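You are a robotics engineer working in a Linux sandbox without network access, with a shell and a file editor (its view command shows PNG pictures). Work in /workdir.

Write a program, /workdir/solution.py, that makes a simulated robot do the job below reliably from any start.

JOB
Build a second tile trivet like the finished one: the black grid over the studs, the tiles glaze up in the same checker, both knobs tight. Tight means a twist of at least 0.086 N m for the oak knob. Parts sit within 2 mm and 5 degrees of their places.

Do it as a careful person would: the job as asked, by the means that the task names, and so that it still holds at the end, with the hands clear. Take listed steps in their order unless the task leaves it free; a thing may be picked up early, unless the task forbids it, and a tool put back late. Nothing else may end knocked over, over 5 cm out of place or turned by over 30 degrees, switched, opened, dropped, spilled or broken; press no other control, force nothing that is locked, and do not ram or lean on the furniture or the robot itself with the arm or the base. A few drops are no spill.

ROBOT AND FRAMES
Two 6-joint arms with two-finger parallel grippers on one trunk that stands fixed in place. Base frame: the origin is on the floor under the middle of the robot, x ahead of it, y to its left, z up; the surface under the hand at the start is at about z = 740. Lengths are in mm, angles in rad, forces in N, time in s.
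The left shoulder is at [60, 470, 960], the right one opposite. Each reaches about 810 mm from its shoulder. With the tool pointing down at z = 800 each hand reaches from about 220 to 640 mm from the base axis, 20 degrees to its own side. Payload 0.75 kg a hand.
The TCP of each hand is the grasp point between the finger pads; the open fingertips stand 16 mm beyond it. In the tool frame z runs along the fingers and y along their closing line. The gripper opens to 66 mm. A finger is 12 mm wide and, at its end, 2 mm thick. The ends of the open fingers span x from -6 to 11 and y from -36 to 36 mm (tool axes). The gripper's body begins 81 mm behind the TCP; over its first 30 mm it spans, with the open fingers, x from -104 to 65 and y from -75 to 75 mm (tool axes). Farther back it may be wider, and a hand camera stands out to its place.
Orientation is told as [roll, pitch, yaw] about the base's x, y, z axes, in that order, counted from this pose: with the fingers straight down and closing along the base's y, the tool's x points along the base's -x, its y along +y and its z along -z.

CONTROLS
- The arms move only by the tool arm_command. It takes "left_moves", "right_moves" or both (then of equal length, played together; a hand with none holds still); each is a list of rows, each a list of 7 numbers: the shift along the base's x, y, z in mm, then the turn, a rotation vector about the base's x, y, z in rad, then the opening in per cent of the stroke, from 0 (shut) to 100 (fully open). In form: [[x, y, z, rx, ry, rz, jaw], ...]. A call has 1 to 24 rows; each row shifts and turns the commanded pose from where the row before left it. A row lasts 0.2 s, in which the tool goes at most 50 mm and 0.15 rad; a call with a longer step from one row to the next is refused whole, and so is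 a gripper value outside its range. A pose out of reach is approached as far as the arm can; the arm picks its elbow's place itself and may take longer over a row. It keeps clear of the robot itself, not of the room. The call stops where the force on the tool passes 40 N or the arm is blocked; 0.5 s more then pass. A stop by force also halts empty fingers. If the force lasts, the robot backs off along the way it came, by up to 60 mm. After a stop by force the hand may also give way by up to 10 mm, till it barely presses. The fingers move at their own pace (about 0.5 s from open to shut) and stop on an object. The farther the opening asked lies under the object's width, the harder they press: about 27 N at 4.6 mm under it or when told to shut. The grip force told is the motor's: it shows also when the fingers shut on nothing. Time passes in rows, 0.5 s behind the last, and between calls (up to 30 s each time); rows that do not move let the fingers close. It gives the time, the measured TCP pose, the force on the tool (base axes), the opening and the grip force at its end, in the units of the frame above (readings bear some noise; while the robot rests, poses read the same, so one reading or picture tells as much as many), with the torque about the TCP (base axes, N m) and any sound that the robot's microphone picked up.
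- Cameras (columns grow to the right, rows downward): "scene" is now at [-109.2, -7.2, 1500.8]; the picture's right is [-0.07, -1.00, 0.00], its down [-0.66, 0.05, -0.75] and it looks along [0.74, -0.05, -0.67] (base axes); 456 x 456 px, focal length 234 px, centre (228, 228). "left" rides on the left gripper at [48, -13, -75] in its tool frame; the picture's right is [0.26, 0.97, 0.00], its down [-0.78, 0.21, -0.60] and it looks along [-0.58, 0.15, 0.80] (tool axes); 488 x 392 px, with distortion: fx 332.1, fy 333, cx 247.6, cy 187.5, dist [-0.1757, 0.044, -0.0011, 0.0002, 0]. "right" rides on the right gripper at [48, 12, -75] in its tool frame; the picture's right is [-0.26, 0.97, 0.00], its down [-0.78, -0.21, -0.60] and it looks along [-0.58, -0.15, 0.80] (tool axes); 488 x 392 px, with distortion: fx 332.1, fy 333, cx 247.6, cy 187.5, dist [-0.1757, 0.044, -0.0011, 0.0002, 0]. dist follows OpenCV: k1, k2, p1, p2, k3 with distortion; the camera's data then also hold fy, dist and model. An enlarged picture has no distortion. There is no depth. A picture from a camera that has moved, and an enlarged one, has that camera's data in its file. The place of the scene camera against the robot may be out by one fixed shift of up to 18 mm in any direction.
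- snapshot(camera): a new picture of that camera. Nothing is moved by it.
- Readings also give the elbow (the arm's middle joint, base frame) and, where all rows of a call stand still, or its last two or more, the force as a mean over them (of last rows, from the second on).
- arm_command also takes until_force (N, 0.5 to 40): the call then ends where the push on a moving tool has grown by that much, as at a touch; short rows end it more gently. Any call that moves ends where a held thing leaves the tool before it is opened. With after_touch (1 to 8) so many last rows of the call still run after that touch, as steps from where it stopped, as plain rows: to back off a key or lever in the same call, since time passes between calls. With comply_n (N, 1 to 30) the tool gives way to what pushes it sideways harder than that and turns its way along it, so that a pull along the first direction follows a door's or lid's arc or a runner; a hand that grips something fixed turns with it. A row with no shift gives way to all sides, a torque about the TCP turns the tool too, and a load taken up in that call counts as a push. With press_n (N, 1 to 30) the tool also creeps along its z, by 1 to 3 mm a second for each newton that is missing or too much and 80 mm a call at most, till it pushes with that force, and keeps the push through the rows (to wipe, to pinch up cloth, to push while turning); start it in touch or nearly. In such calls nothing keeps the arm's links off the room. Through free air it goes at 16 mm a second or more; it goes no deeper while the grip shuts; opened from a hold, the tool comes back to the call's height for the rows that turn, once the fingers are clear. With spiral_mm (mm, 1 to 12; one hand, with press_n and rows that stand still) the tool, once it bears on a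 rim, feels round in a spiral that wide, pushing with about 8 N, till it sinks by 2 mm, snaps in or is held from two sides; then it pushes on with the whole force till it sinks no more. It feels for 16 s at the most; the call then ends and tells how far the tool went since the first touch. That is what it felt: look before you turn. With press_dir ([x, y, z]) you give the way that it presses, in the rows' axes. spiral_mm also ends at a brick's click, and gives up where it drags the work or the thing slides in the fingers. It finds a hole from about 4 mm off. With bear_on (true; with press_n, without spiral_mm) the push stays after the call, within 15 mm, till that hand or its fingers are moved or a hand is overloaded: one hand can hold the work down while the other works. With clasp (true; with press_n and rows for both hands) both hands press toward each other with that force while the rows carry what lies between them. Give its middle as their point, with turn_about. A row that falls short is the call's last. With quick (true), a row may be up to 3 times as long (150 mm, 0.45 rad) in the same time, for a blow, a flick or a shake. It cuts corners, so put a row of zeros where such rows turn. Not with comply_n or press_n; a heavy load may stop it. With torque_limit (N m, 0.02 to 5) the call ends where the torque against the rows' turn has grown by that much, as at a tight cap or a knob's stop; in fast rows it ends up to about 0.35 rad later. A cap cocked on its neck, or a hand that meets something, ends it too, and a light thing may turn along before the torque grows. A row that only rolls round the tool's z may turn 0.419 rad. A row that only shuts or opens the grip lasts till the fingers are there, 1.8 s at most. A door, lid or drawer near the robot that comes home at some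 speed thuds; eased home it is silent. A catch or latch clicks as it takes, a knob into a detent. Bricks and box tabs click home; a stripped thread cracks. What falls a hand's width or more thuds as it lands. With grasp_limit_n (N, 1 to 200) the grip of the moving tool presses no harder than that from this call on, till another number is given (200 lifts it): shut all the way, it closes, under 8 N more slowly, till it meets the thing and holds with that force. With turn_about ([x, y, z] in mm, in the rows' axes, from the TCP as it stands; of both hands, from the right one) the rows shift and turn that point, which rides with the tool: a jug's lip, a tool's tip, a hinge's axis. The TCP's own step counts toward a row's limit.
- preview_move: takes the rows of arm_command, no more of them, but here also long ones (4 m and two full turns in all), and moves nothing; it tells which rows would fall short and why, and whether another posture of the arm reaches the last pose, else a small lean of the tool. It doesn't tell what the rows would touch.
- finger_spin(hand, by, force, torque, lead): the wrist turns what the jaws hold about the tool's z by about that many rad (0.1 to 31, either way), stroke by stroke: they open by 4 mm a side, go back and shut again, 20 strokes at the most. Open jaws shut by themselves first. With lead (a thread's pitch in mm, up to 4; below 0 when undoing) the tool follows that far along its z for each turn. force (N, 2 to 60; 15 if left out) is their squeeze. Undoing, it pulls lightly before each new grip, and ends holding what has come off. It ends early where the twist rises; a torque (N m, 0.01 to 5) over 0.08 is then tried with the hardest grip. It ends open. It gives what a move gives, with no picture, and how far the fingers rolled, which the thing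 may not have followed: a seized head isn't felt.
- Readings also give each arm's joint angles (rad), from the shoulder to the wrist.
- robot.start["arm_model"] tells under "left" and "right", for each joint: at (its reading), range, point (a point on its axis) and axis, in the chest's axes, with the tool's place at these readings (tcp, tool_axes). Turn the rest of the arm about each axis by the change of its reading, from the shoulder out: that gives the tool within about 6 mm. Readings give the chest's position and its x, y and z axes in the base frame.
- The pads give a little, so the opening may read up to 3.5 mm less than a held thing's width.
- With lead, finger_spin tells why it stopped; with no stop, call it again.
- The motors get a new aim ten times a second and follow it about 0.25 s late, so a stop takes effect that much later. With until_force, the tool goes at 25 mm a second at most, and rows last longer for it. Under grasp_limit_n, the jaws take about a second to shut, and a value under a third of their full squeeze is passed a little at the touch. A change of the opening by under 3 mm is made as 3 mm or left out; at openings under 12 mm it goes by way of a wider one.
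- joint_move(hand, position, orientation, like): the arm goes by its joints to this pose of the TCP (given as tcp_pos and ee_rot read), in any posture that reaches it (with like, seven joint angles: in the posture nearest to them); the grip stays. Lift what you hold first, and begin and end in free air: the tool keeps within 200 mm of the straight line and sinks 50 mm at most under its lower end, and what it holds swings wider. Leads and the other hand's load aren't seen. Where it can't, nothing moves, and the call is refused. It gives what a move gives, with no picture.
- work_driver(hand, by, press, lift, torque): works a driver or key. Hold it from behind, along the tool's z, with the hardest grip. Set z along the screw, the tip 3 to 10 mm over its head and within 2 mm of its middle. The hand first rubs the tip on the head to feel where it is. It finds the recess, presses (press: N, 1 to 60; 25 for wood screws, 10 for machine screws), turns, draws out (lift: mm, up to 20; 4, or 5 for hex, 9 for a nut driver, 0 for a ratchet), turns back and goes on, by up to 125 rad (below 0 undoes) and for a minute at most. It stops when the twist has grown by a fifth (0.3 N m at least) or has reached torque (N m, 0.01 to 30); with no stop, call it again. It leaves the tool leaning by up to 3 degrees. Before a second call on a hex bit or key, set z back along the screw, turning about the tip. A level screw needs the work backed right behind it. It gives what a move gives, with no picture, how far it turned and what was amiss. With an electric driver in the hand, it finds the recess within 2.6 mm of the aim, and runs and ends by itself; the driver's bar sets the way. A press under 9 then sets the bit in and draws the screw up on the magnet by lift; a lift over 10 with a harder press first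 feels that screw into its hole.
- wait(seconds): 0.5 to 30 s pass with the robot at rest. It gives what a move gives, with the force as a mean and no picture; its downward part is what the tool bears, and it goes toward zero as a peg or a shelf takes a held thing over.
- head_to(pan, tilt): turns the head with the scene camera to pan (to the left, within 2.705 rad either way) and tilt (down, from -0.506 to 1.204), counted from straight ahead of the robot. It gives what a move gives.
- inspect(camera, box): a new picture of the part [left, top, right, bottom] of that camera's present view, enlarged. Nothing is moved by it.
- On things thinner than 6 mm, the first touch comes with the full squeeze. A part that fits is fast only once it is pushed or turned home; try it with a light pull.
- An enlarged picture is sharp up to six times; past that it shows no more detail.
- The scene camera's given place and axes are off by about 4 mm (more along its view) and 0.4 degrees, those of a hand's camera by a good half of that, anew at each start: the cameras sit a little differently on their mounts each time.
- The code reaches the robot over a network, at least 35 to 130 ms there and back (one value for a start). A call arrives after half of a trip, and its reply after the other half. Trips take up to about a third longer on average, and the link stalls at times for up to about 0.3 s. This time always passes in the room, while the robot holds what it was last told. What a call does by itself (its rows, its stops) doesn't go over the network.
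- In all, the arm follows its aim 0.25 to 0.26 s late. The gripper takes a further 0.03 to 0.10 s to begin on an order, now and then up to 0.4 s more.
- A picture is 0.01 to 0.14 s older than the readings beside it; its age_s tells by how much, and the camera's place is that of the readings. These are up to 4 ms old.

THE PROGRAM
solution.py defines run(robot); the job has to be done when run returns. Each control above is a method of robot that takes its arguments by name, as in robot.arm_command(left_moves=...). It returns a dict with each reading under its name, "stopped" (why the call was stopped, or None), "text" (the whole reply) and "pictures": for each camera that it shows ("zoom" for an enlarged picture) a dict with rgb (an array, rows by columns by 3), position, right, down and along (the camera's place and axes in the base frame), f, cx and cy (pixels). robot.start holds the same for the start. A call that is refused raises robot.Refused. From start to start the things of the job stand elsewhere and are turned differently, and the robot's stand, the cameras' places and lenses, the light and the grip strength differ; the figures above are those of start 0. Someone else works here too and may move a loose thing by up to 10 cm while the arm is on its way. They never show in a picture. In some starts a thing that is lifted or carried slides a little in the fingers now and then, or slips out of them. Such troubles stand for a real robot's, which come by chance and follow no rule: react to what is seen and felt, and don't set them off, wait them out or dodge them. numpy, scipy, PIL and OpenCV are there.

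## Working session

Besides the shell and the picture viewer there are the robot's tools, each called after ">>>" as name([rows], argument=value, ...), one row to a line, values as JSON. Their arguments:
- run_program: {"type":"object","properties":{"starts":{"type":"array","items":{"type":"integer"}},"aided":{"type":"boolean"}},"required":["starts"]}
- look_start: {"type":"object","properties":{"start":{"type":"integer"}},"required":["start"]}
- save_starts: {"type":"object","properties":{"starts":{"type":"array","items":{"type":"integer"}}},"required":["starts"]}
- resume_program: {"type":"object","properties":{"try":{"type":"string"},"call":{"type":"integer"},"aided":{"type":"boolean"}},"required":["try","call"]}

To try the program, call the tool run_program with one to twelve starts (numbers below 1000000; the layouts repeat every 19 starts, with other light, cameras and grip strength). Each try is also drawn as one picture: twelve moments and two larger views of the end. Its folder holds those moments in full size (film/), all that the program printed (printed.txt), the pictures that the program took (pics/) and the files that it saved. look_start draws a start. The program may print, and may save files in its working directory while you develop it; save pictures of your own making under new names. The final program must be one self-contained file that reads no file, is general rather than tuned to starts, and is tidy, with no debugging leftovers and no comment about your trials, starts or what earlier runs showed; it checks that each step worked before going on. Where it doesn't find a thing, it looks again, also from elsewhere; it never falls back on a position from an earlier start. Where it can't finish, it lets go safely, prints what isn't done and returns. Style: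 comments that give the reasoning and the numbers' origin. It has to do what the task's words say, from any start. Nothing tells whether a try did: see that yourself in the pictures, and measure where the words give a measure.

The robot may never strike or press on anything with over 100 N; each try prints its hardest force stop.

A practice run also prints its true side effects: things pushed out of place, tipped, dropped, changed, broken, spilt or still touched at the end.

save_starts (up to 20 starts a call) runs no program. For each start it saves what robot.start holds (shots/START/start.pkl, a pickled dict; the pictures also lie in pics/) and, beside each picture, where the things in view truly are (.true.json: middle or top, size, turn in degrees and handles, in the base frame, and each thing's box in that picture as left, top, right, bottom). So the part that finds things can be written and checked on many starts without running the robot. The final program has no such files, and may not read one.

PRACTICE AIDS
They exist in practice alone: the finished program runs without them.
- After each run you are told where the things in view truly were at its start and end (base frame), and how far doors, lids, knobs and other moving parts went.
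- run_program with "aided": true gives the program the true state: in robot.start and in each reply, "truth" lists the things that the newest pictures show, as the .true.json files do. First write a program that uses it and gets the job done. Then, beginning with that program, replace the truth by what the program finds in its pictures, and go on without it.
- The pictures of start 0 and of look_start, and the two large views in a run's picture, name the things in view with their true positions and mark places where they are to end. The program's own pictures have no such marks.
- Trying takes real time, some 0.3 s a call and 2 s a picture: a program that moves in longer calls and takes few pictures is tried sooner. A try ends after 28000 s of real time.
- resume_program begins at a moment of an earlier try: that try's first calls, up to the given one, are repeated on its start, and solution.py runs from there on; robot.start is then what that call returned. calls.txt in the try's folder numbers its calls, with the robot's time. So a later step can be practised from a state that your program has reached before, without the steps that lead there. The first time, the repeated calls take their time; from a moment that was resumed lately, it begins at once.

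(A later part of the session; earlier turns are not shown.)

```bash
cd /workdir && cat dev/h_job.py
```

```text
# ---------------------------------------------------------------- the job

CRUISE = TABLE + 115     # height of an empty hand's TCP on its way; the tallest thing in reach has 66 mm
STUDS = (-STUD_X, STUD_X)
# The job asks for 0.086 N m. The wrist's friction adds up to 0.12 to one reading and about 0.04 to a mean.
TIGHT, SLIPPING = 0.22, 0.14      # enough as one reading; enough as a mean, where a weak grip slips on the knob
Stock = namedtuple('Stock', 'survey plinth loose')      # the plinth's pose is in the head camera's frame


def on_seat(seat, T, period, shift, turn):
    """Whether a part at T, which looks the same after each turn by period, lies on a seat within these bounds."""
    local = inv(seat) @ T
    return max(norm(local[:2, 3]), local[2, 3], -local[2, 3] / 2) < shift and max(tilt_of(local), abs(wrap(yaw_of(local), period))) < turn


def close_to(point, parts, reach):
    return any(norm(point - middle_of(part)) < reach for part in parts)


class Job:
    def __init__(self, robot):
        self.robot, self.belief = robot, Belief()
        self.arms = [Arm(robot, self.belief, side) for side in ('left', 'right')]
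        self.head = Head(robot, self.belief)
        self.plinth, self.grid, self.pin, self.piece = (Body(self.belief, np.eye(4), np.ones(6), None, shape)
                                                        for shape in (PLINTH_SHAPE, GRID_SHAPE, STUD_SHAPE, None))
        self.survey, self.before = None, None        # the latest survey, and the last before any tile was moved
        self.rack = None                             # the grid's pose when it was first seen
        self.pattern, self.model = None, None        # each pocket's colour, and the finished trivet's pose
        self.loose, self.sighted = [], []            # the parts still to be built in, and all hints at such parts
        self.doubted, self.searched = [], []         # where a grasp failed; where a hand has searched, and from where
        self.calibrated, self.held, self.drags = set(), None, 0
        self.bare, self.filled, self.tight = set(), set(), set()      # pockets whose floor shows; pockets done; studs done

    # ---- what is where

    @property
    def grid_on(self):
        return self.grid.parent is self.plinth

    def seat(self, pocket):
        return pocket_pose(self.grid.pose, pocket)

    def stud(self, x):
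        """Where a knob ends up on the stud at x."""
        return self.plinth.pose @ pose((x, 0, PLINTH_TOP + GRID_TOP))

    def fitted(self):
        """The plinth, the grid and the parts that are built in."""
        return ([self.plinth, self.grid]
                + [Sighting(TILE_SHAPES[self.pattern[pocket]], self.seat(pocket), 1) for pocket in self.filled]
                + [Sighting(KNOB_SHAPE, self.stud(x), 1) for x in self.tight])

    def obstacles(self):
        return self.fitted() + self.loose + [Sighting(STUD_SHAPE, self.stud(x), 1) for x in STUDS]

    def around(self, T):
        """The things that may hide, or be in the way of, a tile or knob at T."""
        return self.fitted()[:2] + [other for other in self.fitted()[2:] + self.loose
                                    if 12 < norm(other.pose[:3, 3] - T[:3, 3]) < 250]

    def set_filled(self, pockets):
        self.filled = set(pockets)
        self.grid.shape = grid_shape(POCKETS - self.filled)

    def find(self, body, guesses, view, others=()):
        """Start a plate anew from the first of the guesses (pose, sigmas) that the head's picture bears out."""
        def misfit(guess):
            body.put(*guess)
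            return 0.05 * guess[1][2] ** 0.5 - body.fit(view, self.head.camera, others)[2]
        # Both ends of a plate look alike; they keep their names, so that pockets and studs do.
        guesses = [(T @ spun(np.pi * (T[:3, 0] @ body.pose[:3, 0] < 0)), sigmas) for T, sigmas in guesses]
        guess = cheapest(guesses, misfit)[1]
        if guess is not None:
            body.put(*guess)
        if guess is None or not body.see(view, self.head.camera, others):
            raise Trouble('the plinth or the grid is not to be seen')

    def read_model(self, survey, grids):
        """Read the checker off the finished trivet. Once ours is full too, ours is the nearer one."""
        for T in sorted(grids, key=lambda T: -T[0, 3]):
            seen = {pocket: survey.colour_at(pocket_pose(T, pocket), PLINTH_TOP + 8, 6) for pocket in POCKETS}
            for colours in (('green', 'cream'), ('cream', 'green')):
                pattern = {pocket: colours[sum(pocket) % 2] for pocket in POCKETS}
                if len(seen.items() & pattern.items()) >= 7:
                    self.pattern, self.model = pattern, T
                    return
        if self.pattern is None:
            raise Trouble('the finished trivet is not to be seen')

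    def find_plates(self, survey):
        if self.grid_on:
            self.plinth.loosen(lying(3, 0.03, 0, 0))
            if self.grid.see(survey.view, self.head.camera, self.fitted()):
                return
        grids, plinths = survey.grids(), survey.plinths()[:1]
        if plinths:
            self.find(self.plinth, [(T, lying(6, 0.05)) for T in plinths], survey.view)
        self.read_model(survey, grids)
        grids = [T for T in grids if norm(T[:3, 3] - self.model[:3, 3]) > 60][:1]
        # The grid lies on its rails or on the plinth, unless it has slipped or hangs on the studs.
        self.find(self.grid, [(raised(T, height), sigmas) for T in grids for height, sigmas in
                              ((RAILS, lying(6, 0.05, 0.7)), (5, lying(10, 0.05, 5, 0.1)), (30, lying(10, 0.05, 6, 0.1)))],
                  survey.view, self.fitted()[2:])
        if self.rack is None:
            self.rack = self.grid.pose
        if not plinths:
            below = flat_pose(*self.grid.position[:2], TABLE, yaw_of(self.grid.pose))
            self.find(self.plinth, [(below, lying(3, 0.03)), (below, lying(15, 0.15))], survey.view, [self.grid])
        self.check_grid()

    def check_grid(self):
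        """If the grid lies over the studs, it moves with the plinth from now on."""
        seat = raised(self.plinth.pose, PLINTH_TOP)
        if on_seat(seat, self.grid.pose, np.pi, 5.0, 0.04):
            self.plinth.put(self.plinth.pose, lying(1, 0.01))
            self.grid.put(seat, lying(0.4, 0.003, 0.1, 0.001), self.plinth)
        return self.grid_on

    def take_stock(self):
        for arm in self.arms:
            arm.park()
        survey = self.head.survey()
        if self.survey is None:      # the head camera is up to 18 mm off, till a part of known size places it
            for T in survey.plinths()[:1]:
                self.find(self.plinth, [(T, lying(6, 0.05))], survey.view)
            survey = Survey(survey.view, self.head.camera)
        self.survey = survey
        self.find_plates(survey)
        taken = [(self.model, 45), (self.plinth.pose, 10)]
        self.loose = survey.tiles(taken) + survey.knobs(taken)
        self.sighted = self.loose + [part for part in self.sighted if not close_to(middle_of(part), self.loose, 30)]
        if self.grid_on:
            self.check_pockets(survey)
            self.before = self.before or Stock(survey, inv(self.head.camera.pose) @ self.plinth.pose, list(self.loose))

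    def plinth_corners(self):
        return apply(self.plinth.pose, np.vstack(PLINTH_SHAPE.corners) * (1.2, 1.2, 2))

    def check_tile(self, view, camera, pocket):
        """Whether a tile lies flat in this pocket, and the support for that."""
        seat = self.seat(pocket)
        seen = try_pose(view, camera.pose, TILE_SHAPES[self.pattern[pocket]], seat, lying(2.5, 0.04, 1.5, 0.08), self.around(seat))
        # A seated tile is seen within 1.4 mm and 0.06 rad; one edge left on the pocket's wall tilts it by 0.14 rad.
        return seen.support > 0.81 and on_seat(seat, seen.pose, QUARTER, 2.2, 0.07), seen.support

    def confirm_tile(self, pocket):
        """Seen from one side only, a tile that fell with an edge on its pocket's wall can pass for seated.

        So a hand looks from other sides, till two of its looks agree.
        """
        verdicts = []
        while max(verdicts.count(True), verdicts.count(False)) < 2:
            arm, view = self.look_at(self.seat(pocket)[:3, 3], 160)
            verdicts.append(view is not None and self.check_tile(view, arm.camera, pocket)[0])
        return verdicts[-1]

    def check_pockets(self, survey):
        """See which pockets hold the right tile. Where something lies over one, it counts as it did before."""
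        shown = {pocket: survey.colour_at(self.seat(pocket), TILE_TOP, 6) for pocket in POCKETS}
        if set(shown.values()) != {'oak'}:
            view = self.head.look(self.plinth_corners(), 1400)
            self.see_plate(self.head, view, self.grid)
            for pocket in sorted(POCKETS):
                seated, support = self.check_tile(view, self.head.camera, pocket)
                if seated and shown[pocket] == self.pattern[pocket]:
                    if pocket not in self.filled and self.confirm_tile(pocket):
                        self.set_filled(self.filled | {pocket})
                elif (support > 0.85 and not seated) or (support < 0.5 and shown[pocket] == 'oak'):
                    self.set_filled(self.filled - {pocket})
        self.bare = {pocket for pocket in POCKETS - self.filled if shown[pocket] == 'oak'}

    def sure(self, part):
        """Whether the head's word for a loose part will do. Specks on the table can pass for cream up to 0.75."""
        middle = middle_of(part)
        return (part.support > (0.66 if part.shape is TILE_SHAPES['green'] else 0.8) and tilt_of(part.pose) < 0.1
                and plate_gap(self.plinth.pose, middle) > 35 and all(norm(middle - point) > 20 for point in self.doubted))

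    def likely_places(self, shapes):
        """Where parts of these shapes may be, each with a guess at how unlikely that is."""
        places = [(1 - part.support, middle_of(part)) for part in self.sighted if part.shape in shapes]
        if KNOB_SHAPE in shapes:     # by now the tiles cover the plinth, so oak on the trivet may be a knob too
            places += [(0.1, point) for point in self.survey.oak(35, 0.45, [(self.model, 45)])]
        shift = self.head.camera.pose @ self.before.plinth @ inv(self.plinth.pose)
        # All parts are carried toward the trivet. Where one lay before, a board's edge can pass for a change.
        return places + [(0.6 - 0.5 * score + norm(point - self.plinth.position) / 1500 + 0.2 * close_to(point, self.before.loose, 45), point)
                         for score, point in self.survey.changes(self.before, shift, self.fitted(), self.loose)]

    def looks_at(self, point):
        """From where a hand has looked at this point since the last part was taken."""
        return [eye for at, eye in self.searched if norm(at - point) < 20]

    def look_at(self, point, distance):
        """The nearer arm and its picture of a point, taken steeply and from a new side; no picture if out of reach."""
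        arm, eyes = cheapest(self.arms, lambda arm: norm(point - arm.pivots[1]))[1], self.looks_at(point)
        self.use(arm)
        faces = self.face(arm, point, distance, np.arange(-1.5, 1.6, 0.5), lambda T: sum(
            3 * ramp(norm((T @ arm.mount)[:3, 3] - eye), 0.6 * distance, 0) for eye in eyes) - 2 * T[2, 0])
        self.searched.append((point, arm.camera.position))
        view = arm.look() if faces else None
        if view and plate_gap(self.grid.pose, point) < 60:
            self.see_plate(arm, view, self.grid)
        return arm, view

    def find_near(self, view, camera, shape, point):
        """The best fit, in a hand's picture, of a tile or knob that isn't known yet and that the head saw at a point."""
        eye, known, stances = camera.pose, self.fitted() + self.loose, stances_of(shape)
        pictures = [self.survey, Colours(view, camera, self.survey.table_near(point))]
        rivals = [try_pose(view, eye, part.shape, part.pose, lying(1, 0.02, 0.5, 0.01), self.around(part.pose))
                  for part in known[2:] if close_to(point, [part], 80)]

        def judge(seen):
            # A known part's outline also fits a pose up to 20 mm nearer to the camera, though less well.
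            if any(close_to(middle_of(seen), [rival], 24 if rival.support > seen.support else 11) for rival in rivals):
                return seen._replace(support=0.0)
            return plausible(seen if shape is KNOB_SHAPE else glazed(seen, pictures, known), known)

        # A part's middle lies up to 30 mm over the table, or up to 50 mm on the trivet.
        middles = [middle for middle in self.survey.along_ray(point, (11, 25, 38, 48))
                   if middle[2] < TABLE + 30 or plate_gap(self.plinth.pose, middle) < 20]
        seen = best_stance(view, eye, shape, stances, middles, known, 7, judge)
        if seen.support > 0.9:
            return seen
        # The head may have told just a part's rim, so the likeliest stance is tried round about too.
        ring = [middle + 20 * axes[0] for middle in middles for axes in tipped(0, 6)]
        return max(seen, best_stance(view, eye, shape, stances[:1], ring, known, 6, judge), key=lambda seen: seen.support)

    def look_closer(self, shape, point):
        """Look from a hand for a tile or knob that the head saw at a point; None if no new one is there."""
        arm, view = self.look_at(point, 200)
        seen = view and self.find_near(view, arm.camera, shape, point)
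        if seen and seen.support > 0.65:      # worth another look, if this one doesn't settle it
            self.sighted.append(seen)
        return seen if seen and seen.support > 0.82 else None

    def gather(self, shapes, count):
        """Make sure of so many loose parts of these shapes: by the head, else by a hand.

        It stops after five looks in vain; the next call goes on with other places, or from other sides.
        """
        found = [part for part in self.loose if part.shape in shapes and self.sure(part)][:count]
        self.loose = [part for part in self.loose if part.shape not in shapes] + found
        places = self.likely_places(shapes) if len(found) < count else []
        knobs, in_vain = [part for part in self.fitted() if part.shape is KNOB_SHAPE], 0
        while len(found) < count and in_vain < 5:
            _, place = cheapest((place for place in places if not self.survey.lines_up(place[1], found + knobs)),
                                lambda place: place[0] + 0.2 * len(self.looks_at(place[1])))
            seen = self.look_closer(shapes[0], place[1]) if place else None
            if seen is None:
                in_vain += 1
            else:
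                found.append(seen)
                self.loose.append(seen)
        return found

    def see_plate(self, arm, view, plate):
        """Place the plinth or the grid by a hand's picture; if it isn't there, look round its place."""
< truncated lines 258-496 >
...plate(arm, arm.look(), grid)
        arm.move(raised(grid.pose @ hold, 25), 15)
        self.see_plate(arm, arm.look(), grid)
        self.grab(arm, grid, hold)
        arm.move(raised(arm.pose, 30), 8)
        T = self.tool_for(raised(plinth.pose @ seat, STUD + 18))
        arm.travel(T, T[2, 3])
        self.see_from_head(arm)
        self.held = self.held._replace(goal=None)
        if any(self.thread_grid(seat) for _ in range(3)):
            self.swing_grid(seat)
        self.release(14)

    def see_from_head(self, arm):
        """The held grid hides the plinth from the hand; the head sees both in one picture."""
        self.see_held(arm.look())
        view = self.head.look(self.plinth_corners(), 1400)
        into = inv(self.head.camera.pose) @ arm.pose
        view.cover(apply(into, [(x, y, z) for x in (-104, 70) for y in (-75, 75) for z in (-60, -240)]), 4)
        view.cover(apply(into, [(x, y, z) for x in (-25, 25) for y in (-30, 30) for z in (0, -60)]), 4)
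        self.plinth.loosen(lying(0.5, 0.003, 0, 0))
        self.grid.see(view, self.head.camera)
        self.see_plate(self.head, view, self.plinth)

    def thread_grid(self, seat):
        """One attempt to lower the held grid over the studs; tells whether at least one of them went in."""
        arm = self.held.arm

        def over(height):
            return self.tool_for(raised(self.plinth.pose @ seat, height))

        arm.move(over(STUD + 5), 6)
        self.see_from_head(arm)
        arm.settle(over(STUD + 3), 0.9, STUD_X)
        arm.push([over(STUD - 6)], 2)
        if arm.position[2] > over(STUD - 3.5)[2, 3]:
            arm.send([np.zeros(6)] * 2, press_n=5, spiral_mm=4, press_dir=[0, 0, -1])
        self.touched()
        return arm.position[2] < over(STUD - 2.5)[2, 3]

    def swing_grid(self, seat):
        """Let go of the grid, and nudge it to either side with the open fingers in its pockets.

        The holes have half a mm of play, so often just one has its stud. The grid then swings round that
        stud, which takes the other hole over the other stud, and drops by its own weight.
        """
        arm, T = self.held.arm, self.plinth.pose @ seat
        arm.grip(WIDTHS[GRID_SHAPE] + 8)
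        middle = self.tool_for(raised(T, 7))
        fingers = apply(inv(T) @ middle, np.vstack([finger_section(arm.jaw, 1, back) for back in (0, 8)]))[:, 1]
        shifts = (POCKET / 2 + 5 - fingers.max(), -POCKET / 2 - 5 - fingers.min(), 0)
        arm.push([middle] + [nudged(middle, np.r_[T[:3, 1] * shift, 0, 0, 0]) for shift in shifts], 2)

    # ---- the tiles and the knobs

    def plan_fetch(self, parts, holds, goal):
        """Where no arm reaches both a part and its goal, the other arm hands it on by setting it down on a tile."""
        shape, obstacles = parts[0].shape, self.obstacles()
        plan = plan_carry(self.arms, parts, holds, goal, obstacles)
        if plan is not None and plan.cost < 3.5:
            return plan
        tops = [raised(self.seat(pocket), TILE_TOP) for pocket in self.filled]
        relays = [(plan_carry([giver], parts, KNOB_HOLDS if shape is KNOB_SHAPE else holds, top, obstacles),
                   plan_carry([taker], [Sighting(shape, top, 1)], holds, goal, []))
                  for top in tops for giver, taker in (self.arms, self.arms[::-1])]
        cost, relay = cheapest(relays, lambda pair: pair[0].cost + pair[1].cost if all(pair) else np.inf)
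        return relay[0] if cost < (plan.cost if plan else np.inf) else plan

    def fetch(self, parts, holds, plate, place):
        """Take one of these parts so that it can go to a place on the plate; gives that place, turned to suit."""
        def plan_for(parts):
            plan = self.plan_fetch(parts, holds, plate.pose @ place)
            if plan is None:
                raise Trouble('a part is out of reach')
            return plan

        for _ in range(3):
            plan = plan_for([self.approach(plan_for(parts))])
            goal = inv(plate.pose) @ plan.goal
            self.take(plan)
            if holds is TILE_HOLDS:
                self.mend_grip()
            plan.arm.move(raised(plan.arm.pose, 30), 10)
            if norm(goal[:3, 3] - place[:3, 3]) < 6:
                return goal
            self.carry(plate, goal, 35)
            self.set_down(plate.pose @ goal)
            parts = [Sighting(self.piece.shape, self.piece.pose, 1)]
            self.loose += parts
        raise Trouble('a part could not be handed on')

    def fill_pockets(self):
        """Clear away the topmost tile that has fallen astray; if there is none, set tile after tile."""
        tiles = self.gather([TILE_SHAPES['cream'], TILE_SHAPES['green']], len(POCKETS - self.filled))
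        # On its board, a tile's middle is 16 mm over the table.
        strays = [tile for tile in tiles if not upright(tile) or middle_of(tile)[2] > TABLE + 25
                  or plate_gap(self.plinth.pose, middle_of(tile)) < 15]
        if strays:
            return self.set_aside(max(strays, key=lambda tile: middle_of(tile)[2]))
        while self.filled != POCKETS:
            self.set_tile(*self.next_tile())

    def next_tile(self):
        """Which pocket to fill next, and the tiles to choose from."""
        for pocket in sorted(self.bare, key=lambda pocket: norm(self.seat(pocket)[:3, 3] - self.arms[0].pivots[1])):
            parts = [part for part in self.loose if part.shape is TILE_SHAPES[self.pattern[pocket]]]
            if parts and self.plan_fetch(parts, TILE_HOLDS, self.seat(pocket)):
                return pocket, parts
        raise Trouble('no tile for a free pocket is in view and in reach')

    def slide_in(self, seat):
        """One attempt to set the held tile into a pocket (its seat in the grid's frame); tells whether it sank.

        The pocket has about 1 mm of play, less than the hand's own scatter. So the tile is dipped in by one
        corner, 5 mm short of the pocket's corner each way, till its side corners bear on the grid. Under that
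        light push it slides on till both walls stop it; then it is square, and is levelled and pressed home.
        """
        arm = self.held.arm

        def stage(*place):
            return self.tool_for(dipped(arm, self.grid.pose @ seat, *place))

        arm.move(raised(arm.pose, max(0.0, stage(0, GRID_TOP + 8)[2, 3] - arm.position[2])), 5)
        arm.move(stage(-5, GRID_TOP + 10), 12)
        self.look_over()
        if self.grip_error() < -2.2:
            raise Trouble('the fingertips are too low on a tile')
        arm.settle(stage(-5, GRID_TOP + 3.5), 1.3)
        way = arm.way_through([stage(-5, GRID_TOP - 4), stage(2, GRID_TOP - 5), stage(0, -3, 0)], 2)
        self.held = self.held._replace(goal=None)
        arm.follow(way)
        self.touched()
        self.look_over()
        return (inv(self.grid.pose @ seat) @ self.piece.pose)[2, 3] < GRID_TOP - 2

    def set_tile(self, pocket, parts):
        seat = self.fetch(parts, TILE_HOLDS, self.grid, pocket_pose(np.eye(4), pocket))
        arm = self.held.arm
        self.carry(self.grid, seat, 40)
        any(self.slide_in(seat) for _ in range(3))
        self.release(back=70)
        self.bare.remove(pocket)
        self.set_filled(self.filled | {pocket})
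        view = arm.look()
        self.see_plate(arm, view, self.grid)
        if not self.check_tile(view, arm.camera, pocket)[0]:
            self.set_filled(self.filled - {pocket})
            raise Trouble('a tile does not lie flat in its pocket')

    def thread_knob(self, seat, shift):
        """One attempt to push the held knob onto its stud; tells whether it sank by the 6 mm of plain bore."""
        arm = self.held.arm

        def over(height):
            return self.tool_for(self.plinth.pose @ seat @ pose(shift + UP * height))

        arm.move(over(STUD_END + 6), 12)
        self.look_over()
        arm.settle(over(STUD_END + 3), 0.6, 0)
        arm.push([over(0)], 2)
        self.touched()
        self.look_over()
        return (inv(self.plinth.pose @ seat) @ self.piece.pose)[2, 3] < STUD_END - 3

    def regrip(self, T):
        """Open, roll back, and shut on the knob at T again. A few mm off, the fingers find its middle by themselves."""
        arm = self.held.arm
        arm.grip(opening_for(KNOB_SHAPE) - 3)
        arm.roll(-1.6 - arm.wrist)
        goal = T @ SPINNING_HOLD
        goal = pose(goal[:3, 3], rot(UP * (yaw_of(arm.pose) - yaw_of(goal))) @ goal[:3, :3])
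        miss = twist_between(arm.pose, goal)
        if norm(miss[:3]) > 3.5 or norm(miss[3:]) > 0.07:
            arm.settle(goal, 1.5, 0, 2)
            arm.relax()
        arm.grip(0)
        if abs(arm.width - WIDTHS[KNOB_SHAPE]) > 5:
            raise Trouble('a knob has come off its stud')

    def is_tight(self):
        """Turn the held knob on in small steps, and tell whether it has taken the twist asked for."""
        arm, twists = self.held.arm, []
        for _ in range(8):      # against a seated knob, each such step adds up to 0.2 N m
            arm.roll(0.04)
            twists.append(arm.twist())
            if abs(arm.width - WIDTHS[KNOB_SHAPE]) > 4:
                return False
            if twists[-1] > TIGHT:
                return True
        return np.mean(twists[1:]) > SLIPPING

    def tighten(self, x):
        """Screw the held knob down, stroke by stroke, till it is tight."""
        arm, turned = self.held.arm, 0.0
        self.held = self.held._replace(goal=None)
        height = (inv(self.stud(x)) @ self.piece.pose)[2, 3].clip(0, STUD_END - 6)
        arm.relax()
        askew = twist_between(self.piece.local, inv(SPINNING_HOLD))
        if norm(askew[:2]) > 3 or norm(askew[3:5]) > 0.07:       # it has slid in the fingers
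            self.regrip(raised(self.stud(x), height))
        for _ in range(24):      # the thread has a pitch of 1 mm and takes about 35 rad, or 11 strokes
            start = arm.wrist
            if (arm.roll(min(3.3, 2.8 - start), torque_limit=0.12) or arm.twist() > 0.13) and self.is_tight():
                return
            turned += arm.wrist - start
            self.regrip(raised(self.stud(x), max(0.0, height - turned / (2 * np.pi))))
        raise Trouble('a knob does not get tight')

    def put_on(self, knobs, x):
        """Fetch one of the knobs and push it onto the stud at x."""
        seat = self.fetch(knobs, [SPINNING_HOLD], self.plinth, inv(self.plinth.pose) @ self.stud(x))
        view = self.carry(self.plinth, seat, 45)
        # The grid has play on the studs, so the stud itself has to be seen.
        self.pin.put(self.stud(x), np.full(6, 1e-3), self.plinth)
        self.pin.see(view, self.held.arm.camera, [self.piece])
        if not any(self.thread_knob(seat, 1.5 * shift) for shift in [0 * UP] + SIDES):
            raise Trouble('a knob does not go onto its stud')

    def screw_knob(self):
        """Finish a knob that is on its stud already, or else screw on the next; one that has fallen is stood up first."""
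        studs = [x for x in STUDS if x not in self.tight]
        knobs = self.gather([KNOB_SHAPE], len(studs))
        standing = [knob for knob in knobs if tilt_of(knob.pose) < 0.2]
        begun = [(x, knob) for x in studs for knob in standing if norm(knob.pose[:2, 3] - self.stud(x)[:2, 3]) < 7]
        fallen = [knob for knob in knobs if tilt_of(knob.pose) >= 0.2]
        if begun:
            x, knob = begun[0]
            plan = plan_carry(self.arms, [knob], [SPINNING_HOLD], knob.pose, [])
            if plan is None:
                raise Trouble('a stud is out of reach')
            self.take(plan)
        elif fallen:
            return self.set_aside(fallen[0])
        elif standing:
            x = studs[0]
            self.put_on(standing, x)
        else:
            raise Trouble('a knob is not to be seen')
        arm = self.held.arm
        self.tighten(x)
        self.touched()
        self.release(14, back=50)
        view = arm.look()
        self.see_plate(arm, view, self.grid)
        seen = try_pose(view, arm.camera.pose, KNOB_SHAPE, self.stud(x), lying(1.5, 0.01, 3, 0.01), self.around(self.stud(x)))
        if seen.support < 0.55 or (inv(self.stud(x)) @ seen.pose)[2, 3] > 3:
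            raise Trouble('a knob is not down on the grid')
        self.tight.add(x)

    # ---- all of it

    def undone(self):
        """What is left to do, in words."""
        tiles, knobs = len(POCKETS - self.filled), len(STUDS) - len(self.tight)
        return ', '.join(words for words, left in (('the grid is not over the studs', not self.grid_on),
                                                   (f'{tiles} of the tiles not set', tiles),
                                                   (f'{knobs} of the knobs not tight', knobs)) if left)

    def work(self):
        """Look over the table and do the next stage of the job. Tells whether all was found done."""
        self.take_stock()
        if self.filled and not self.grid_on:
            raise Trouble('the grid does not lie flat round the tiles')
        if not self.grid_on:
            plan = self.plan_drag() if self.drags < 3 else None
            if plan:
                self.drags += 1
                self.drag(plan)
            else:
                self.lay_grid()
        elif self.filled != POCKETS:
            self.fill_pockets()
        elif len(self.tight) < len(STUDS):
            self.screw_knob()
        else:
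            return True
        return False

    def let_go(self):
        """After a step that failed: put back what is still held, unless it has met the trivet, and open the hands."""
        try:
            if self.held:
                arm, body, home = self.held.arm, self.held.part, self.held.goal
                arm.relax()
                if home is None or abs(arm.width - WIDTHS[body.shape]) > 4:
                    self.release()
                else:
                    arm.travel(self.tool_for(raised(home, 30)), self.tool_for(raised(body.pose, TABLE + 60 - body.position[2]))[2, 3])
                    self.set_down(home)
        except Exception as trouble:
            print('Letting go where the hand is:', trouble)
        if self.held:
            self.held.part.put(self.held.part.pose, np.ones(6))
            self.held = None
        for arm in self.arms:
            if arm.jaw == 0:
                arm.grip(min(OPEN, arm.width + 10))


def run(robot):
    job, history = Job(robot), []
    # It gives up once a dozen rounds have ended with the same things left to do.
    while history.count(job.undone()) < 12:
        try:
            if job.work():
                return
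        except Exception as trouble:      # whatever it was, the hands are freed and the table is looked over anew
            print('Starting over from a new look:', trouble)
            job.let_go()
        history.append(job.undone())
    for arm in job.arms:
        arm.park()
    print('Not done:', job.undone() or 'the last check of the trivet')
```

```bash
cd /workdir && sed -n 257,498p dev/h_job.py
```

```text
        """Place the plinth or the grid by a hand's picture; if it isn't there, look round its place."""
        others = self.around(raised(plate.pose, -30)) + ([self.piece] if self.piece.parent else [])
        for shift in (0, 5):
            (plate.parent if plate.parent is self.plinth else plate).loosen(lying(shift, shift / 100, 0, 0))
            if plate.see(view, arm.camera, others) or plate.support == OUT_OF_VIEW:
                return
        raise Trouble('the plinth or the grid is not where it was')

    def face(self, arm, point, distance, yaws, toll=lambda T: 0.0):
        """Aim the arm's camera at a point from so far off, if it can. With the fingers down, it looks 36 degrees aslant."""
        def vantage(yaw, tilt):
            T = spun(bearing(point - arm.pivots[1]) + yaw) @ hold_at((0, 0, 0), tilt)
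            return pose(T[:3, 3] + point - apply(T @ arm.mount, UP * distance), T[:3, :3])

        options = [vantage(yaw, tilt) for yaw in yaws for tilt in (-0.4, -0.2, 0.0, 0.2, 0.4)]
        cost, T = cheapest([raised(T, max(0.0, CRUISE - T[2, 3])) for T in options], lambda T: effort(arm, T, OPEN) + toll(T))
        if cost < np.inf:
            arm.jaw = OPEN
            arm.travel(T, CRUISE)
        return cost < np.inf

    def use(self, arm):
        """Clear the other arm away. Before an arm's first work, two looks at the trivet calibrate it."""
        for other in self.arms:
            if other is not arm:
                other.park()
        if arm in self.calibrated:
            return
        plate = self.grid if self.grid_on else self.plinth
        for distance, yaws in ((340, [0.0]), (260, [0.5, -0.5])):
            if self.face(arm, plate.position, distance, yaws):
                self.see_plate(arm, arm.look(calibrate=True), plate)
        self.calibrated.add(arm)

    # ---- taking and leaving things

    def grab(self, arm, body, hold):
        """From above the body: go down, shut the fingers, and check by the opening that they have it."""
        arm.move(raised(body.pose @ hold, 1), 12)
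        arm.settle(body.pose @ hold, 1.6, 20, 4)
        arm.grip(0)
        if abs(arm.width - WIDTHS[body.shape]) > 4:
            raise Trouble('the fingers did not get hold of the part')
        self.held = Plan(0, arm, body, hold, body.pose)
        # The fingers centre and square what they grip; only a miss along their pads stays.
        miss = (inv(body.pose @ hold) @ arm.pose)[:3, 3] * (1, 0, 1)
        body.put(arm.pose @ inv(hold @ pose(miss)), [1.0, 0.4, 1.0, 0.015, 0.03 if body is self.grid else 0.012, 0.015], arm)

    def see_held(self, view):
        """Place the held part in the hand, where it may have slid."""
        arm, body = self.held.arm, self.held.part
        if abs(arm.width - WIDTHS[body.shape]) > 4:
            raise Trouble('the part has slipped out of the fingers')
        # Seen face-on, a part's tilt shows only weakly: it counts as turned only if that fits clearly better.
        body.loosen([0.8, 0.2, 0.8, 0.003, 0.006, 0.003])
        firm, cov = body.fit(view, arm.camera)[2], self.belief.cov.copy()
        if firm < 0.8:
            body.loosen([3, 0.4, 2.5, 0.02, 0.12, 0.02])
            if body.fit(view, arm.camera)[2] < firm + 0.1:
                self.belief.cov = cov
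        if not body.see(view, arm.camera, needed=0.45):
            raise Trouble('the part is not to be seen between the fingers')

    def tool_for(self, T):
        """The tool's pose that brings the held part to T."""
        return T @ inv(self.held.part.local)

    def release(self, room=8.0, back=0.0):
        """Open the fingers by so many mm, lift the hand clear, and stand back by so many mm to look."""
        arm, body = self.held.arm, self.held.part
        arm.grip(min(OPEN, WIDTHS[body.shape] + room))
        body.put(body.pose, [2, 2, 2, 0.03, 0.03, 0.03])
        self.held = None
        arm.arrive(arm.way_through([raised(arm.pose, 28), arm.stood_back(raised(arm.pose, 45), back)], 15))

    def set_down(self, T):
        """Lower the held part till it stands at T, and leave it there."""
        arm = self.held.arm
        arm.move(self.tool_for(raised(T, 6)), 15)
        arm.settle(self.tool_for(raised(T, 4)), 2.0, 20, 3)
        arm.push([self.tool_for(raised(T, -2))], 3)
        self.release(14)

    def approach(self, plan):
        """Go over the part of a plan and look at it from the hand; gives what is seen there."""
        arm, part = plan.arm, plan.part
        self.use(arm)
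        arm.jaw = opening_for(part.shape)
        # From straight above, a part shows no sides and lies at the picture's rim; so the hand stands back.
        arm.travel(arm.stood_back(raised(part.pose @ plan.hold, 70), 35), CRUISE)
        # What the head sees below a board's top may yet lie on the board.
        middles, on_board = [middle_of(part)], BOARD + centre_of(part.shape)[2]
        if middles[0][2] < TABLE + on_board - 6:
            middles += self.survey.along_ray(middles[0], [on_board])
        seen = best_stance(arm.look(), arm.camera.pose, part.shape, stances_of(part.shape), middles, self.around(part.pose))
        if seen.support < 0.6 or not upright(seen):
            self.doubted.append(middle_of(part))
            raise Trouble('a part is not where it was')
        self.loose = [other for other in self.loose if norm(middle_of(other) - middle_of(part)) > 12] + [seen]
        return seen

    def take(self, plan):
        """Grip the tile or knob of a plan."""
        arm, part, piece = plan.arm, plan.part, self.piece
        self.use(arm)
        arm.jaw = opening_for(part.shape)
        self.loose = [other for other in self.loose if norm(middle_of(other) - middle_of(part)) > 1]
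        piece.shape = part.shape
        piece.put(part.pose, lying(3, 0.04, 2, 0.004 if tilt_of(part.pose) < 0.03 else 0.1))
        way = twist_between(arm.pose, part.pose @ plan.hold)
        if norm(way[:2]) > 60 or norm(way[3:]) > 0.3:
            arm.travel(raised(part.pose @ plan.hold, 70), CRUISE)
        # The last look is from just over the part, in case it has been moved in the meantime.
        arm.move(raised(part.pose @ plan.hold, 26), 15)
        try:
            if not piece.see(arm.look(), arm.camera, self.around(part.pose)):
                raise Trouble('a part is not where it was')
            self.grab(arm, piece, plan.hold)
        except Trouble:
            self.doubted.append(middle_of(part))
            arm.misses.append(part.pose @ plan.hold)
            raise
        self.sighted, self.searched = [other for other in self.sighted if not close_to(middle_of(other), [part], 25)], []

    def grip_error(self):
        """By how much the fingertips hold the tile too high."""
        return apply(inv(self.piece.local), finger_section(TILE, 1, 0))[:, 2].min() - TIPS

    def mend_grip(self):
        """The arm comes to rest up to 4 mm too high or too low on a tile. If the camera shows that, grip anew."""
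        _, arm, piece, hold, _ = self.held
        for _ in range(4):
            self.see_held(arm.look())
            if -1.0 < self.grip_error() < 1.8:
                return
            arm.grip(opening_for(piece.shape))
            piece.put(piece.pose, np.ones(6))
            self.held = None
            self.grab(arm, piece, hold)

    def set_aside(self, part):
        """Take a part that has fallen, and stand it on a free spot, as near to upright as one grasp can."""
        ground = self.survey.ground(self.plinth.pose, self.rack, self.sighted)
        plan = plan_turn(self.arms, part, ground, self.obstacles())
        if plan is None:
            raise Trouble('a part lies where no hand gets at it')
        self.take(plan)
        arm = plan.arm
        arm.move(raised(arm.pose, max(25, TABLE + 80 - middle_of(part)[2])), 10)
        # In the hand the part is seen better than where it lay, so its place is chosen anew.
        self.see_held(arm.look())
        cost, (_, goal) = effort_to_leave(arm, inv(self.piece.local), resting_places(arm, part.shape, ground), ground)
        if cost == np.inf:
            raise Trouble('a part can not be set down as it is held')
        T = self.tool_for(raised(goal, 55))
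        arm.travel(T, T[2, 3])
        self.see_held(arm.look())
        self.set_down(goal)
        self.sighted.append(Sighting(part.shape, goal, 1))

    def carry(self, plate, place, height):
        """Carry the held part low, so that it would not fall far, to so high over a place on the plate."""
        T = self.tool_for(raised(plate.pose @ place, height))
        self.held.arm.travel(T, T[2, 3])
        return self.look_over()

    def look_over(self):
        """Place both the held part and the trivet by one picture, so that the arm's errors drop out."""
        view = self.held.arm.look()
        self.see_held(view)
        self.see_plate(self.held.arm, view, self.grid)
        return view

    def touched(self):
        """The trivet slides at a few newtons, and the grid has some play on the studs."""
        self.plinth.loosen(lying(2, 0.02, 0, 0))
        self.grid.loosen(lying(0.3, 0.002, 0, 0))

    # ---- the plinth

    def plan_drag(self):
        """Where the plinth has to go for the arms to reach all of it from above, and by which way."""
        room = self.survey.room(self.survey.bare, self.plinth.pose, self.loose)
        rim = np.vstack([PLINTH_SHAPE.samples[::3, :3], *PLINTH_SHAPE.corners])
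        here = np.r_[self.plinth.position[:2], yaw_of(self.plinth.pose)]
        spots = PLAN[::3, ::3][norm(PLAN[::3, ::3] - here[:2]) < 260]

        def squeeze(x, y, yaw):
            """How much is missing of 10 mm of room all round."""
            return max(0.0, 10 - look_up(room, apply(flat_pose(x, y, TABLE, yaw), rim)).min())

        # Crosswise, each stud is near one arm, and the body can come close to the table's edge.
        _, goal = cheapest(spots, lambda spot: max(norm(spot - arm.pivots[1, :2]) for arm in self.arms)
                           + 30 * squeeze(*spot, QUARTER))
        turn = wrap(QUARTER - here[2], np.pi)
        if norm(goal - here[:2]) < 20 and abs(turn) < 0.15:
            return None
        options = []
        for yaw in here[2] + np.array([turn, turn - np.copysign(np.pi, turn)]):
            # It turns on the way to some spot that has room for that, and goes straight from there.
            ways = (np.vstack([np.linspace(here, (*spot, yaw), 9), np.linspace((*spot, yaw), (*goal, yaw), 5)[1:]])
                    for spot in spots[::7] if norm(spot - here[:2]) + norm(spot - goal) < norm(goal - here[:2]) + 60)
            toll, way = cheapest(ways, lambda way: np.mean([squeeze(*step) for step in way]) / 2
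                                 + norm(np.diff(way[:, :2], axis=0)).sum() / 500)
            poses = [flat_pose(x, y, TABLE, angle) for x, y, angle in way]
            for arm in self.arms:
                for hold in TAB_HOLDS:
                    tools = [T @ hold for T in poses[::2]]
                    cost = toll + 0.3 * abs(yaw - here[2]) + max(effort(arm, T, OPEN) for T in tools)
                    if cost < np.inf and abs(np.diff([arm.posture(T) for T in tools], axis=0)).max() < 2:
                        options.append(Plan(cost, arm, self.plinth, hold, poses))
        return cheapest(options, lambda plan: plan.cost)[1]

    def drag(self, plan):
        """Draw the plinth over the table by one of its tabs."""
        arm, plinth = plan.arm, self.plinth
        self.use(arm)
        arm.jaw = OPEN
        arm.travel(raised(plinth.pose @ plan.hold, 70), CRUISE)
        self.see_plate(arm, arm.look(), plinth)
        self.grab(arm, plinth, plan.hold)
        self.held = self.held._replace(goal=None)
        arm.push([self.tool_for(raised(T, 2)) for T in plan.goal[1:]], 10)
        arm.settle(self.tool_for(plan.goal[-1]), 3.0, 100, 2)
        self.release(OPEN)

    # ---- the grid

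    def lay_grid(self):
        grid, plinth = self.grid, self.plinth
        plan = plan_carry(self.arms, [Sighting(GRID_SHAPE, grid.pose, 1)], GRID_HOLDS,
                          raised(plinth.pose, PLINTH_TOP), self.loose)
        if plan is None:
            raise Trouble('no arm reaches both the grid and the plinth')
        arm, hold, seat = plan.arm, inv(grid.pose) @ plan.part.pose @ plan.hold, inv(plinth.pose) @ plan.goal
        seat = seat @ inv(plan.part.pose) @ grid.pose
        self.use(arm)
        arm.jaw = opening_for(GRID_SHAPE)
        arm.travel(raised(grid.pose @ hold, 90), CRUISE)
        self.see_plate(arm, arm.look(), grid)
        arm.move(raised(grid.pose @ hold, 25), 15)
        self.see_plate(arm, arm.look(), grid)
```

```bash
cd /workdir && cat dev/e_arm.py
```

```text
# ---------------------------------------------------------------- an arm

JOINTS = [0, 1, 3, 4, 5, 6]     # the readings list a seventh joint that never moves
OPEN, WRIST = 66.0, 200.0       # the jaws' stroke; from the wrist's middle to the TCP
# Friction lets each motor's aim move by about so much (rad) to either side before its joint follows.
PLAY = np.array([2.5, 11.0, 7.0, 1.5, 1.5, 1.5]) / 1000
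# Mid-way through that play, the aim lies about so far from the joint, which the arm's weight pulls down.
SAG = np.array([0.0, -15.0, -6.0, 0.0, 0.0, 0.0]) / 1000
# The share of a joint's error (rad) that changes with the posture.
PASSING = np.array([1.5, 2.5, 2.5, 3.0, 3.0, 3.0]) / 1000


class Trouble(Exception):
    """A step did not work."""


class Arm:
    """One arm with its gripper and camera. Poses are true ones, as far as the filter knows them."""

    def __init__(self, robot, belief, side):
        self.robot, self.belief, self.side = robot, belief, side
        model, chest = robot.start['arm_model'][side], np.array(robot.start['chest position'])
        self.zero, self.limits = np.array(model['at'])[JOINTS], np.array(model['range'])[JOINTS]
        self.pivots, self.axes = np.array(model['point'])[JOINTS] + chest, unit(np.array(model['axis'])[JOINTS])
        self.home = pose(model['tcp'] + chest, square_up(np.array(model['tool_axes']).T))
        self.sense = np.sign(self.axes[5] @ self.home[:3, 2])       # the two arms mirror each other
        self.steady, self.passing = np.zeros(6), np.zeros(6)
        self.span = belief.add(self, np.r_[[0.03] * 6, PASSING])
        self.joints = self.zero
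        # The elbow is kept 0.4 rad short of straight, and the wrist bent, away from the singular postures.
        self.usable = self.limits + (0.1, -0.1)
        self.usable[1, 1] += 0.06
        self.usable[2, 0], self.usable[4, 0] = 0.6, 0.25
        self.read(robot.start)
        self.aim, self.heading = self.joints.copy(), np.zeros(6)
        self.sag = SAG
        self.jaw, self.misses = OPEN, []        # the opening asked for, and the tool's poses at grasps that failed
        self.mount = inv(self.reading) @ View(robot.start['pictures'][side]).told
        self.camera = Body(belief, self.mount, [2.0] * 3 + [0.003] * 3, self)

    # ---- kinematics

    def forward(self, joints):
        """The tool's pose, and its twist for a turn of each joint."""
        T, axes, pivots = np.eye(4), [], []
        for axis, pivot, turn in zip(self.axes, self.pivots, rot(self.axes * (joints - self.zero)[:, None])):
            axes.append(T[:3, :3] @ axis)
            pivots.append(apply(T, pivot))
            T = T @ pose(pivot - turn @ pivot, turn)
        T = T @ self.home
        return T, np.hstack([np.cross(axes, T[:3, 3] - pivots), axes]).T

    def inverse(self, T, near):
        """The joints next to near that bring the tool to T; None where there are none."""
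        joints = np.array(near, float)
        for _ in range(40):
            at, slope = self.forward(joints)
            step = np.linalg.lstsq(slope, twist_between(at, T), rcond=1e-7)[0]
            joints += step * min(1.0, 0.4 / max(abs(step).max(), 1e-12))
            if abs(step).max() < 1e-5:
                return joints if norm(twist_between(at, T)) < 0.1 else None
        return None

    def posture(self, T):
        """The readings at which the tool truly stands at T, elbow up; None where it can't."""
        wrist = apply(T, -WRIST * UP) - self.pivots[1]
        if norm(wrist) > 600:
            return None
        seed = self.zero.copy()
        seed[0] += self.axes[0, 2] * wrap(bearing(wrist) - bearing(self.pivots[4] - self.pivots[1]))
        at, slope = self.forward(seed)
        seed[5] += slope[5, 5] * wrap(bearing(T[:3, 1]) - bearing(at[:3, 1]))
        joints = self.inverse(T, seed)
        if joints is None:
            return None
        joints = wrap(joints - self.offsets)
        return joints if self.margins(joints).min() > 0 else None

    def margins(self, joints):
        return np.minimum(joints - self.usable[:, 0], self.usable[:, 1] - joints)

    def strain(self, *poses):
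        """How awkward the worst of these poses is: near 0 with room to spare, 1 at a limit."""
        worst = 0.0
        for T in poses:
            joints = self.posture(T)
            if joints is None:
                return np.inf
            worst = max(worst, np.exp(-self.margins(joints) / 0.15).sum())
        return worst

    def stood_back(self, T, distance):
        """T shifted toward the camera's side, so that the camera looks at T's place slantwise; less far if need be."""
        back = unit(T[:3, 0] * (1, 1, 0))
        options = [nudged(T, np.r_[back * distance * share, 0, 0, 0]) for share in (1.0, 0.7, 0.4)]
        return next((T for T in options if self.strain(T) < 0.8), T)

    # ---- as a frame in the filter

    @property
    def offsets(self):
        return self.steady + self.passing

    @property
    def pose(self):
        return self.forward(self.joints + self.offsets)[0]

    @property
    def position(self):
        return self.pose[:3, 3]

    def correct(self, errors):
        self.steady, self.passing = self.steady + errors[:6], self.passing + errors[6:]

    def motion(self):
        T, slope = self.forward(self.joints + self.offsets)
        slope[:3] += skew(T[:3, 3]) @ slope[3:]
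        motion = np.zeros((6, len(self.belief.cov)))
        motion[:, self.span] = np.hstack([slope, slope])
        return motion

    # ---- readings and pictures

    def read(self, reply):
        side = self.side
        self.width, self.force = reply[side + '_width'], np.array(reply[side + '_ft_force'])
        self.moment = np.array(reply[side + '_moment'])
        axes = Rotation.from_euler('xyz', reply[side + '_ee_rot']).as_matrix() @ FINGERS_DOWN
        self.take_reading(pose(reply[side + '_tcp_pos'], axes), np.array(reply[side + '_joint angles'])[JOINTS])

    def take_reading(self, T, rough):
        # The pose is told more finely than the joints are.
        joints = self.inverse(T, rough)
        joints = rough if joints is None else joints
        way = norm(joints - self.joints)
        keep = np.exp(-way / 0.8 - 0.04 * min(1.0, way / 0.003))
        self.passing *= keep
        self.belief.blur(slice(self.span.start + 6, self.span.stop), PASSING * np.sqrt(1 - keep ** 2), keep)
        self.reading, self.joints = T, joints

    def look(self, calibrate=False):
        """A new picture, less what the fingers cover. To calibrate, the fingers place the camera first."""
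        view = View(self.robot.snapshot(camera=self.side)['pictures'][self.side])
        self.take_reading(view.told @ inv(self.mount), self.joints)
        if calibrate:
            T, slope = self.belief.relation(self.camera, self)
            fitted, cov, support = match(view, fingers_shape(self.width), T, slope @ self.belief.cov @ slope.T, [])
            if support > 0.6:
                self.belief.measure(self.camera, self, fitted, cov)
        for side in (-1, 1):
            finger = [finger_section(self.width, side, back) for back in (0, 15, 30, 45, 55, 62)]
            knuckle = [(x, side * (self.width / 2 + y), z) for x in (-25, 0, 27) for y in (4, 20, 45)
                       for z in (-30, -50)]
            for corners in (np.vstack(finger), knuckle):
                view.cover(apply(inv(self.camera.local), corners), 4)
        return view

    # ---- moving

    def send(self, twists, **options):
        """One call of the arm. Gives why it stopped, if it did."""
        rows = [[*map(float, twist), 100 * self.jaw / OPEN] for twist in twists]
        reply = self.robot.arm_command(**{self.side + '_moves': rows}, **options)
        self.read(reply)
        stopped = reply['stopped'] or ('it is too near the robot itself' if "robot's body" in reply['text'] else None)
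        if stopped or 'press_n' in options:       # then the robot has set the motors' aim by itself
            self.aim, self.heading = self.joints + self.sag, np.zeros(6)
        return stopped

    def steer(self, aims, **options):
        """Take the motors' aim through these postures, a row each. Gives why it stopped, if it did."""
        poses = [self.forward(aim)[0] for aim in [self.aim, *aims]]
        rows = [twist_between(a, b) for a, b in zip(poses, poses[1:])]
        self.aim = aims[-1]
        stops = (self.send(rows[first:first + 24], **options) for first in range(0, len(rows), 24))
        return next(filter(None, stops), None)

    def follow(self, way):
        """Run through postures. The aim leads each joint by its play, whichever way it turns."""
        aims, last = [], self.joints
        for joints in way:
            turning = abs(joints - last) > (0.0015 if len(way) == 1 else 0.0003)
            self.heading = np.where(turning, np.sign(joints - last), self.heading)
            lead = self.sag + self.heading * PLAY
            if not aims:
                aims.append(np.where(turning, last + lead, self.aim))
            aims.append(np.where(turning, joints + lead, aims[-1]))
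            last = np.where(turning, joints, last)
        stopped = self.steer(aims)
        if stopped:
            raise Trouble(f'the {self.side} arm stopped: {stopped}')

    def way_through(self, poses, pace):
        """Postures along straight lines through these poses, so many mm (or 1/300 rad) a row."""
        way, start, joints = [], self.pose, self.joints + self.offsets
        for T in poses:
            twist = twist_between(start, T)
            count = int(max(norm(twist[:3]), 300 * norm(twist[3:])) / pace) + 1
            for k in range(count):
                joints = self.inverse(nudged(start, twist * (k + 1) / count), joints)
                if joints is None or self.margins(joints - self.offsets).min() < -0.25:
                    raise Trouble(f'the {self.side} arm does not reach')
                way.append(joints - self.offsets)
            start = T
        return way

    def push(self, poses, pace):
        """Go through poses that may lie inside things: the soft joints then press with 1.4 N a mm."""
        self.follow(self.way_through(poses, pace))

    def arrive(self, way):
        """Follow a way through free air, and learn from the miss how far the joints sag here."""
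        moved = abs(way[-1] - self.joints) > 0.0015
        self.follow(way)
        self.sag = np.clip(self.sag + 0.6 * moved * (way[-1] - self.joints), -0.05, 0.05)

    def move(self, T, pace=25.0):
        self.arrive(self.way_through([T], pace))

    def settle(self, T, within, lever=40.0, tries=6):
        """Move to T again and again, till points so far from the fingers are within so many mm."""
        for attempt in range(tries + 1):
            miss = twist_between(self.pose @ pose(FINGERTIP), T @ pose(FINGERTIP))
            if max(norm(miss[:2]) + lever * abs(miss[5]), abs(miss[2]) / 1.5) < within:
                return True
            if attempt < tries:
                self.move(T, 12.0)
                if self.force[2] > 20:      # friction alone shows as 8 N at the most
                    raise Trouble('the hand has come down on something')
        return False

    def travel(self, T, height):
        """Rise till the TCP is at this height, swing over by the joints, and end at T or right above it."""
        here, goal = self.pose, raised(T, max(0.0, height - T[2, 3]))
        start, end = raised(here, max(0.0, height - here[2, 3])), self.posture(goal)
        if end is None:
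            raise Trouble(f'the {self.side} arm does not reach')
        way = self.way_through([start], 20.0)
        first = way[-1]
        sweep = self.forward(first)[1] @ (end - first)
        count = int(max(norm(sweep[:3]) / 22, norm(goal[:3, 3] - start[:3, 3]) / 22, abs(end - first).sum() / 0.11)) + 1
        for share in np.arange(1, count + 1) / count:
            joints = first + share * (end - first) + self.offsets
            at = self.forward(joints)[0]
            level = self.inverse(raised(at, (1 - share) * start[2, 3] + share * goal[2, 3] - at[2, 3]), joints)
            way.append((joints if level is None else level) - self.offsets)
        self.arrive(way)

    @property
    def wrist(self):
        """How far the last joint is turned, counted about the tool's z."""
        return self.sense * self.joints[5]

    def roll(self, angle, **options):
        """Turn the last joint alone, by 0.145 rad a row at the most. Gives why it stopped, if it did."""
        turn = np.r_[np.zeros(5), self.sense * angle]
        return self.steer(np.linspace(self.aim, self.aim + turn, int(abs(angle) / 0.145) + 2)[1:], **options)

    def twist(self):
        """The torque of the last joint (N m), as a mean of a few readings."""
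        readings = []
        for _ in range(3):
            self.read(self.robot.wait(seconds=0.5))
            readings.append(-self.moment @ self.reading[:3, 2])
        return np.mean(readings)

    def grip(self, opening):
        self.jaw = opening
        self.send([np.zeros(6)])

    def relax(self):
        """Take back whatever push the motors' aim still holds."""
        self.heading = np.zeros(6)
        self.steer(np.linspace(self.aim, self.joints + self.sag, 3)[1:])

    def park(self):
        """Go up, and then to the arm's own side, out of the head camera's way."""
        spot = pose((300, np.sign(self.pivots[0, 1]) * 450, 1100), FINGERS_DOWN)
        if self.reading[2, 3] < TABLE + 150:
            self.send([np.r_[UP * 25, 0, 0, 0]] * int((TABLE + 175 - self.reading[2, 3]) / 25))
        if norm(self.reading[:3, 3] - spot[:3, 3]) > 30:
            like = np.zeros(7)
            like[JOINTS] = self.posture(spot)
            self.read(self.robot.joint_move(hand=self.side, position=spot[:3, 3].tolist(),
                                            orientation=[0.0, 0.0, 0.0], like=like.tolist()))
            self.aim, self.heading, self.sag = self.inverse(spot, self.joints), np.zeros(6), SAG
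```

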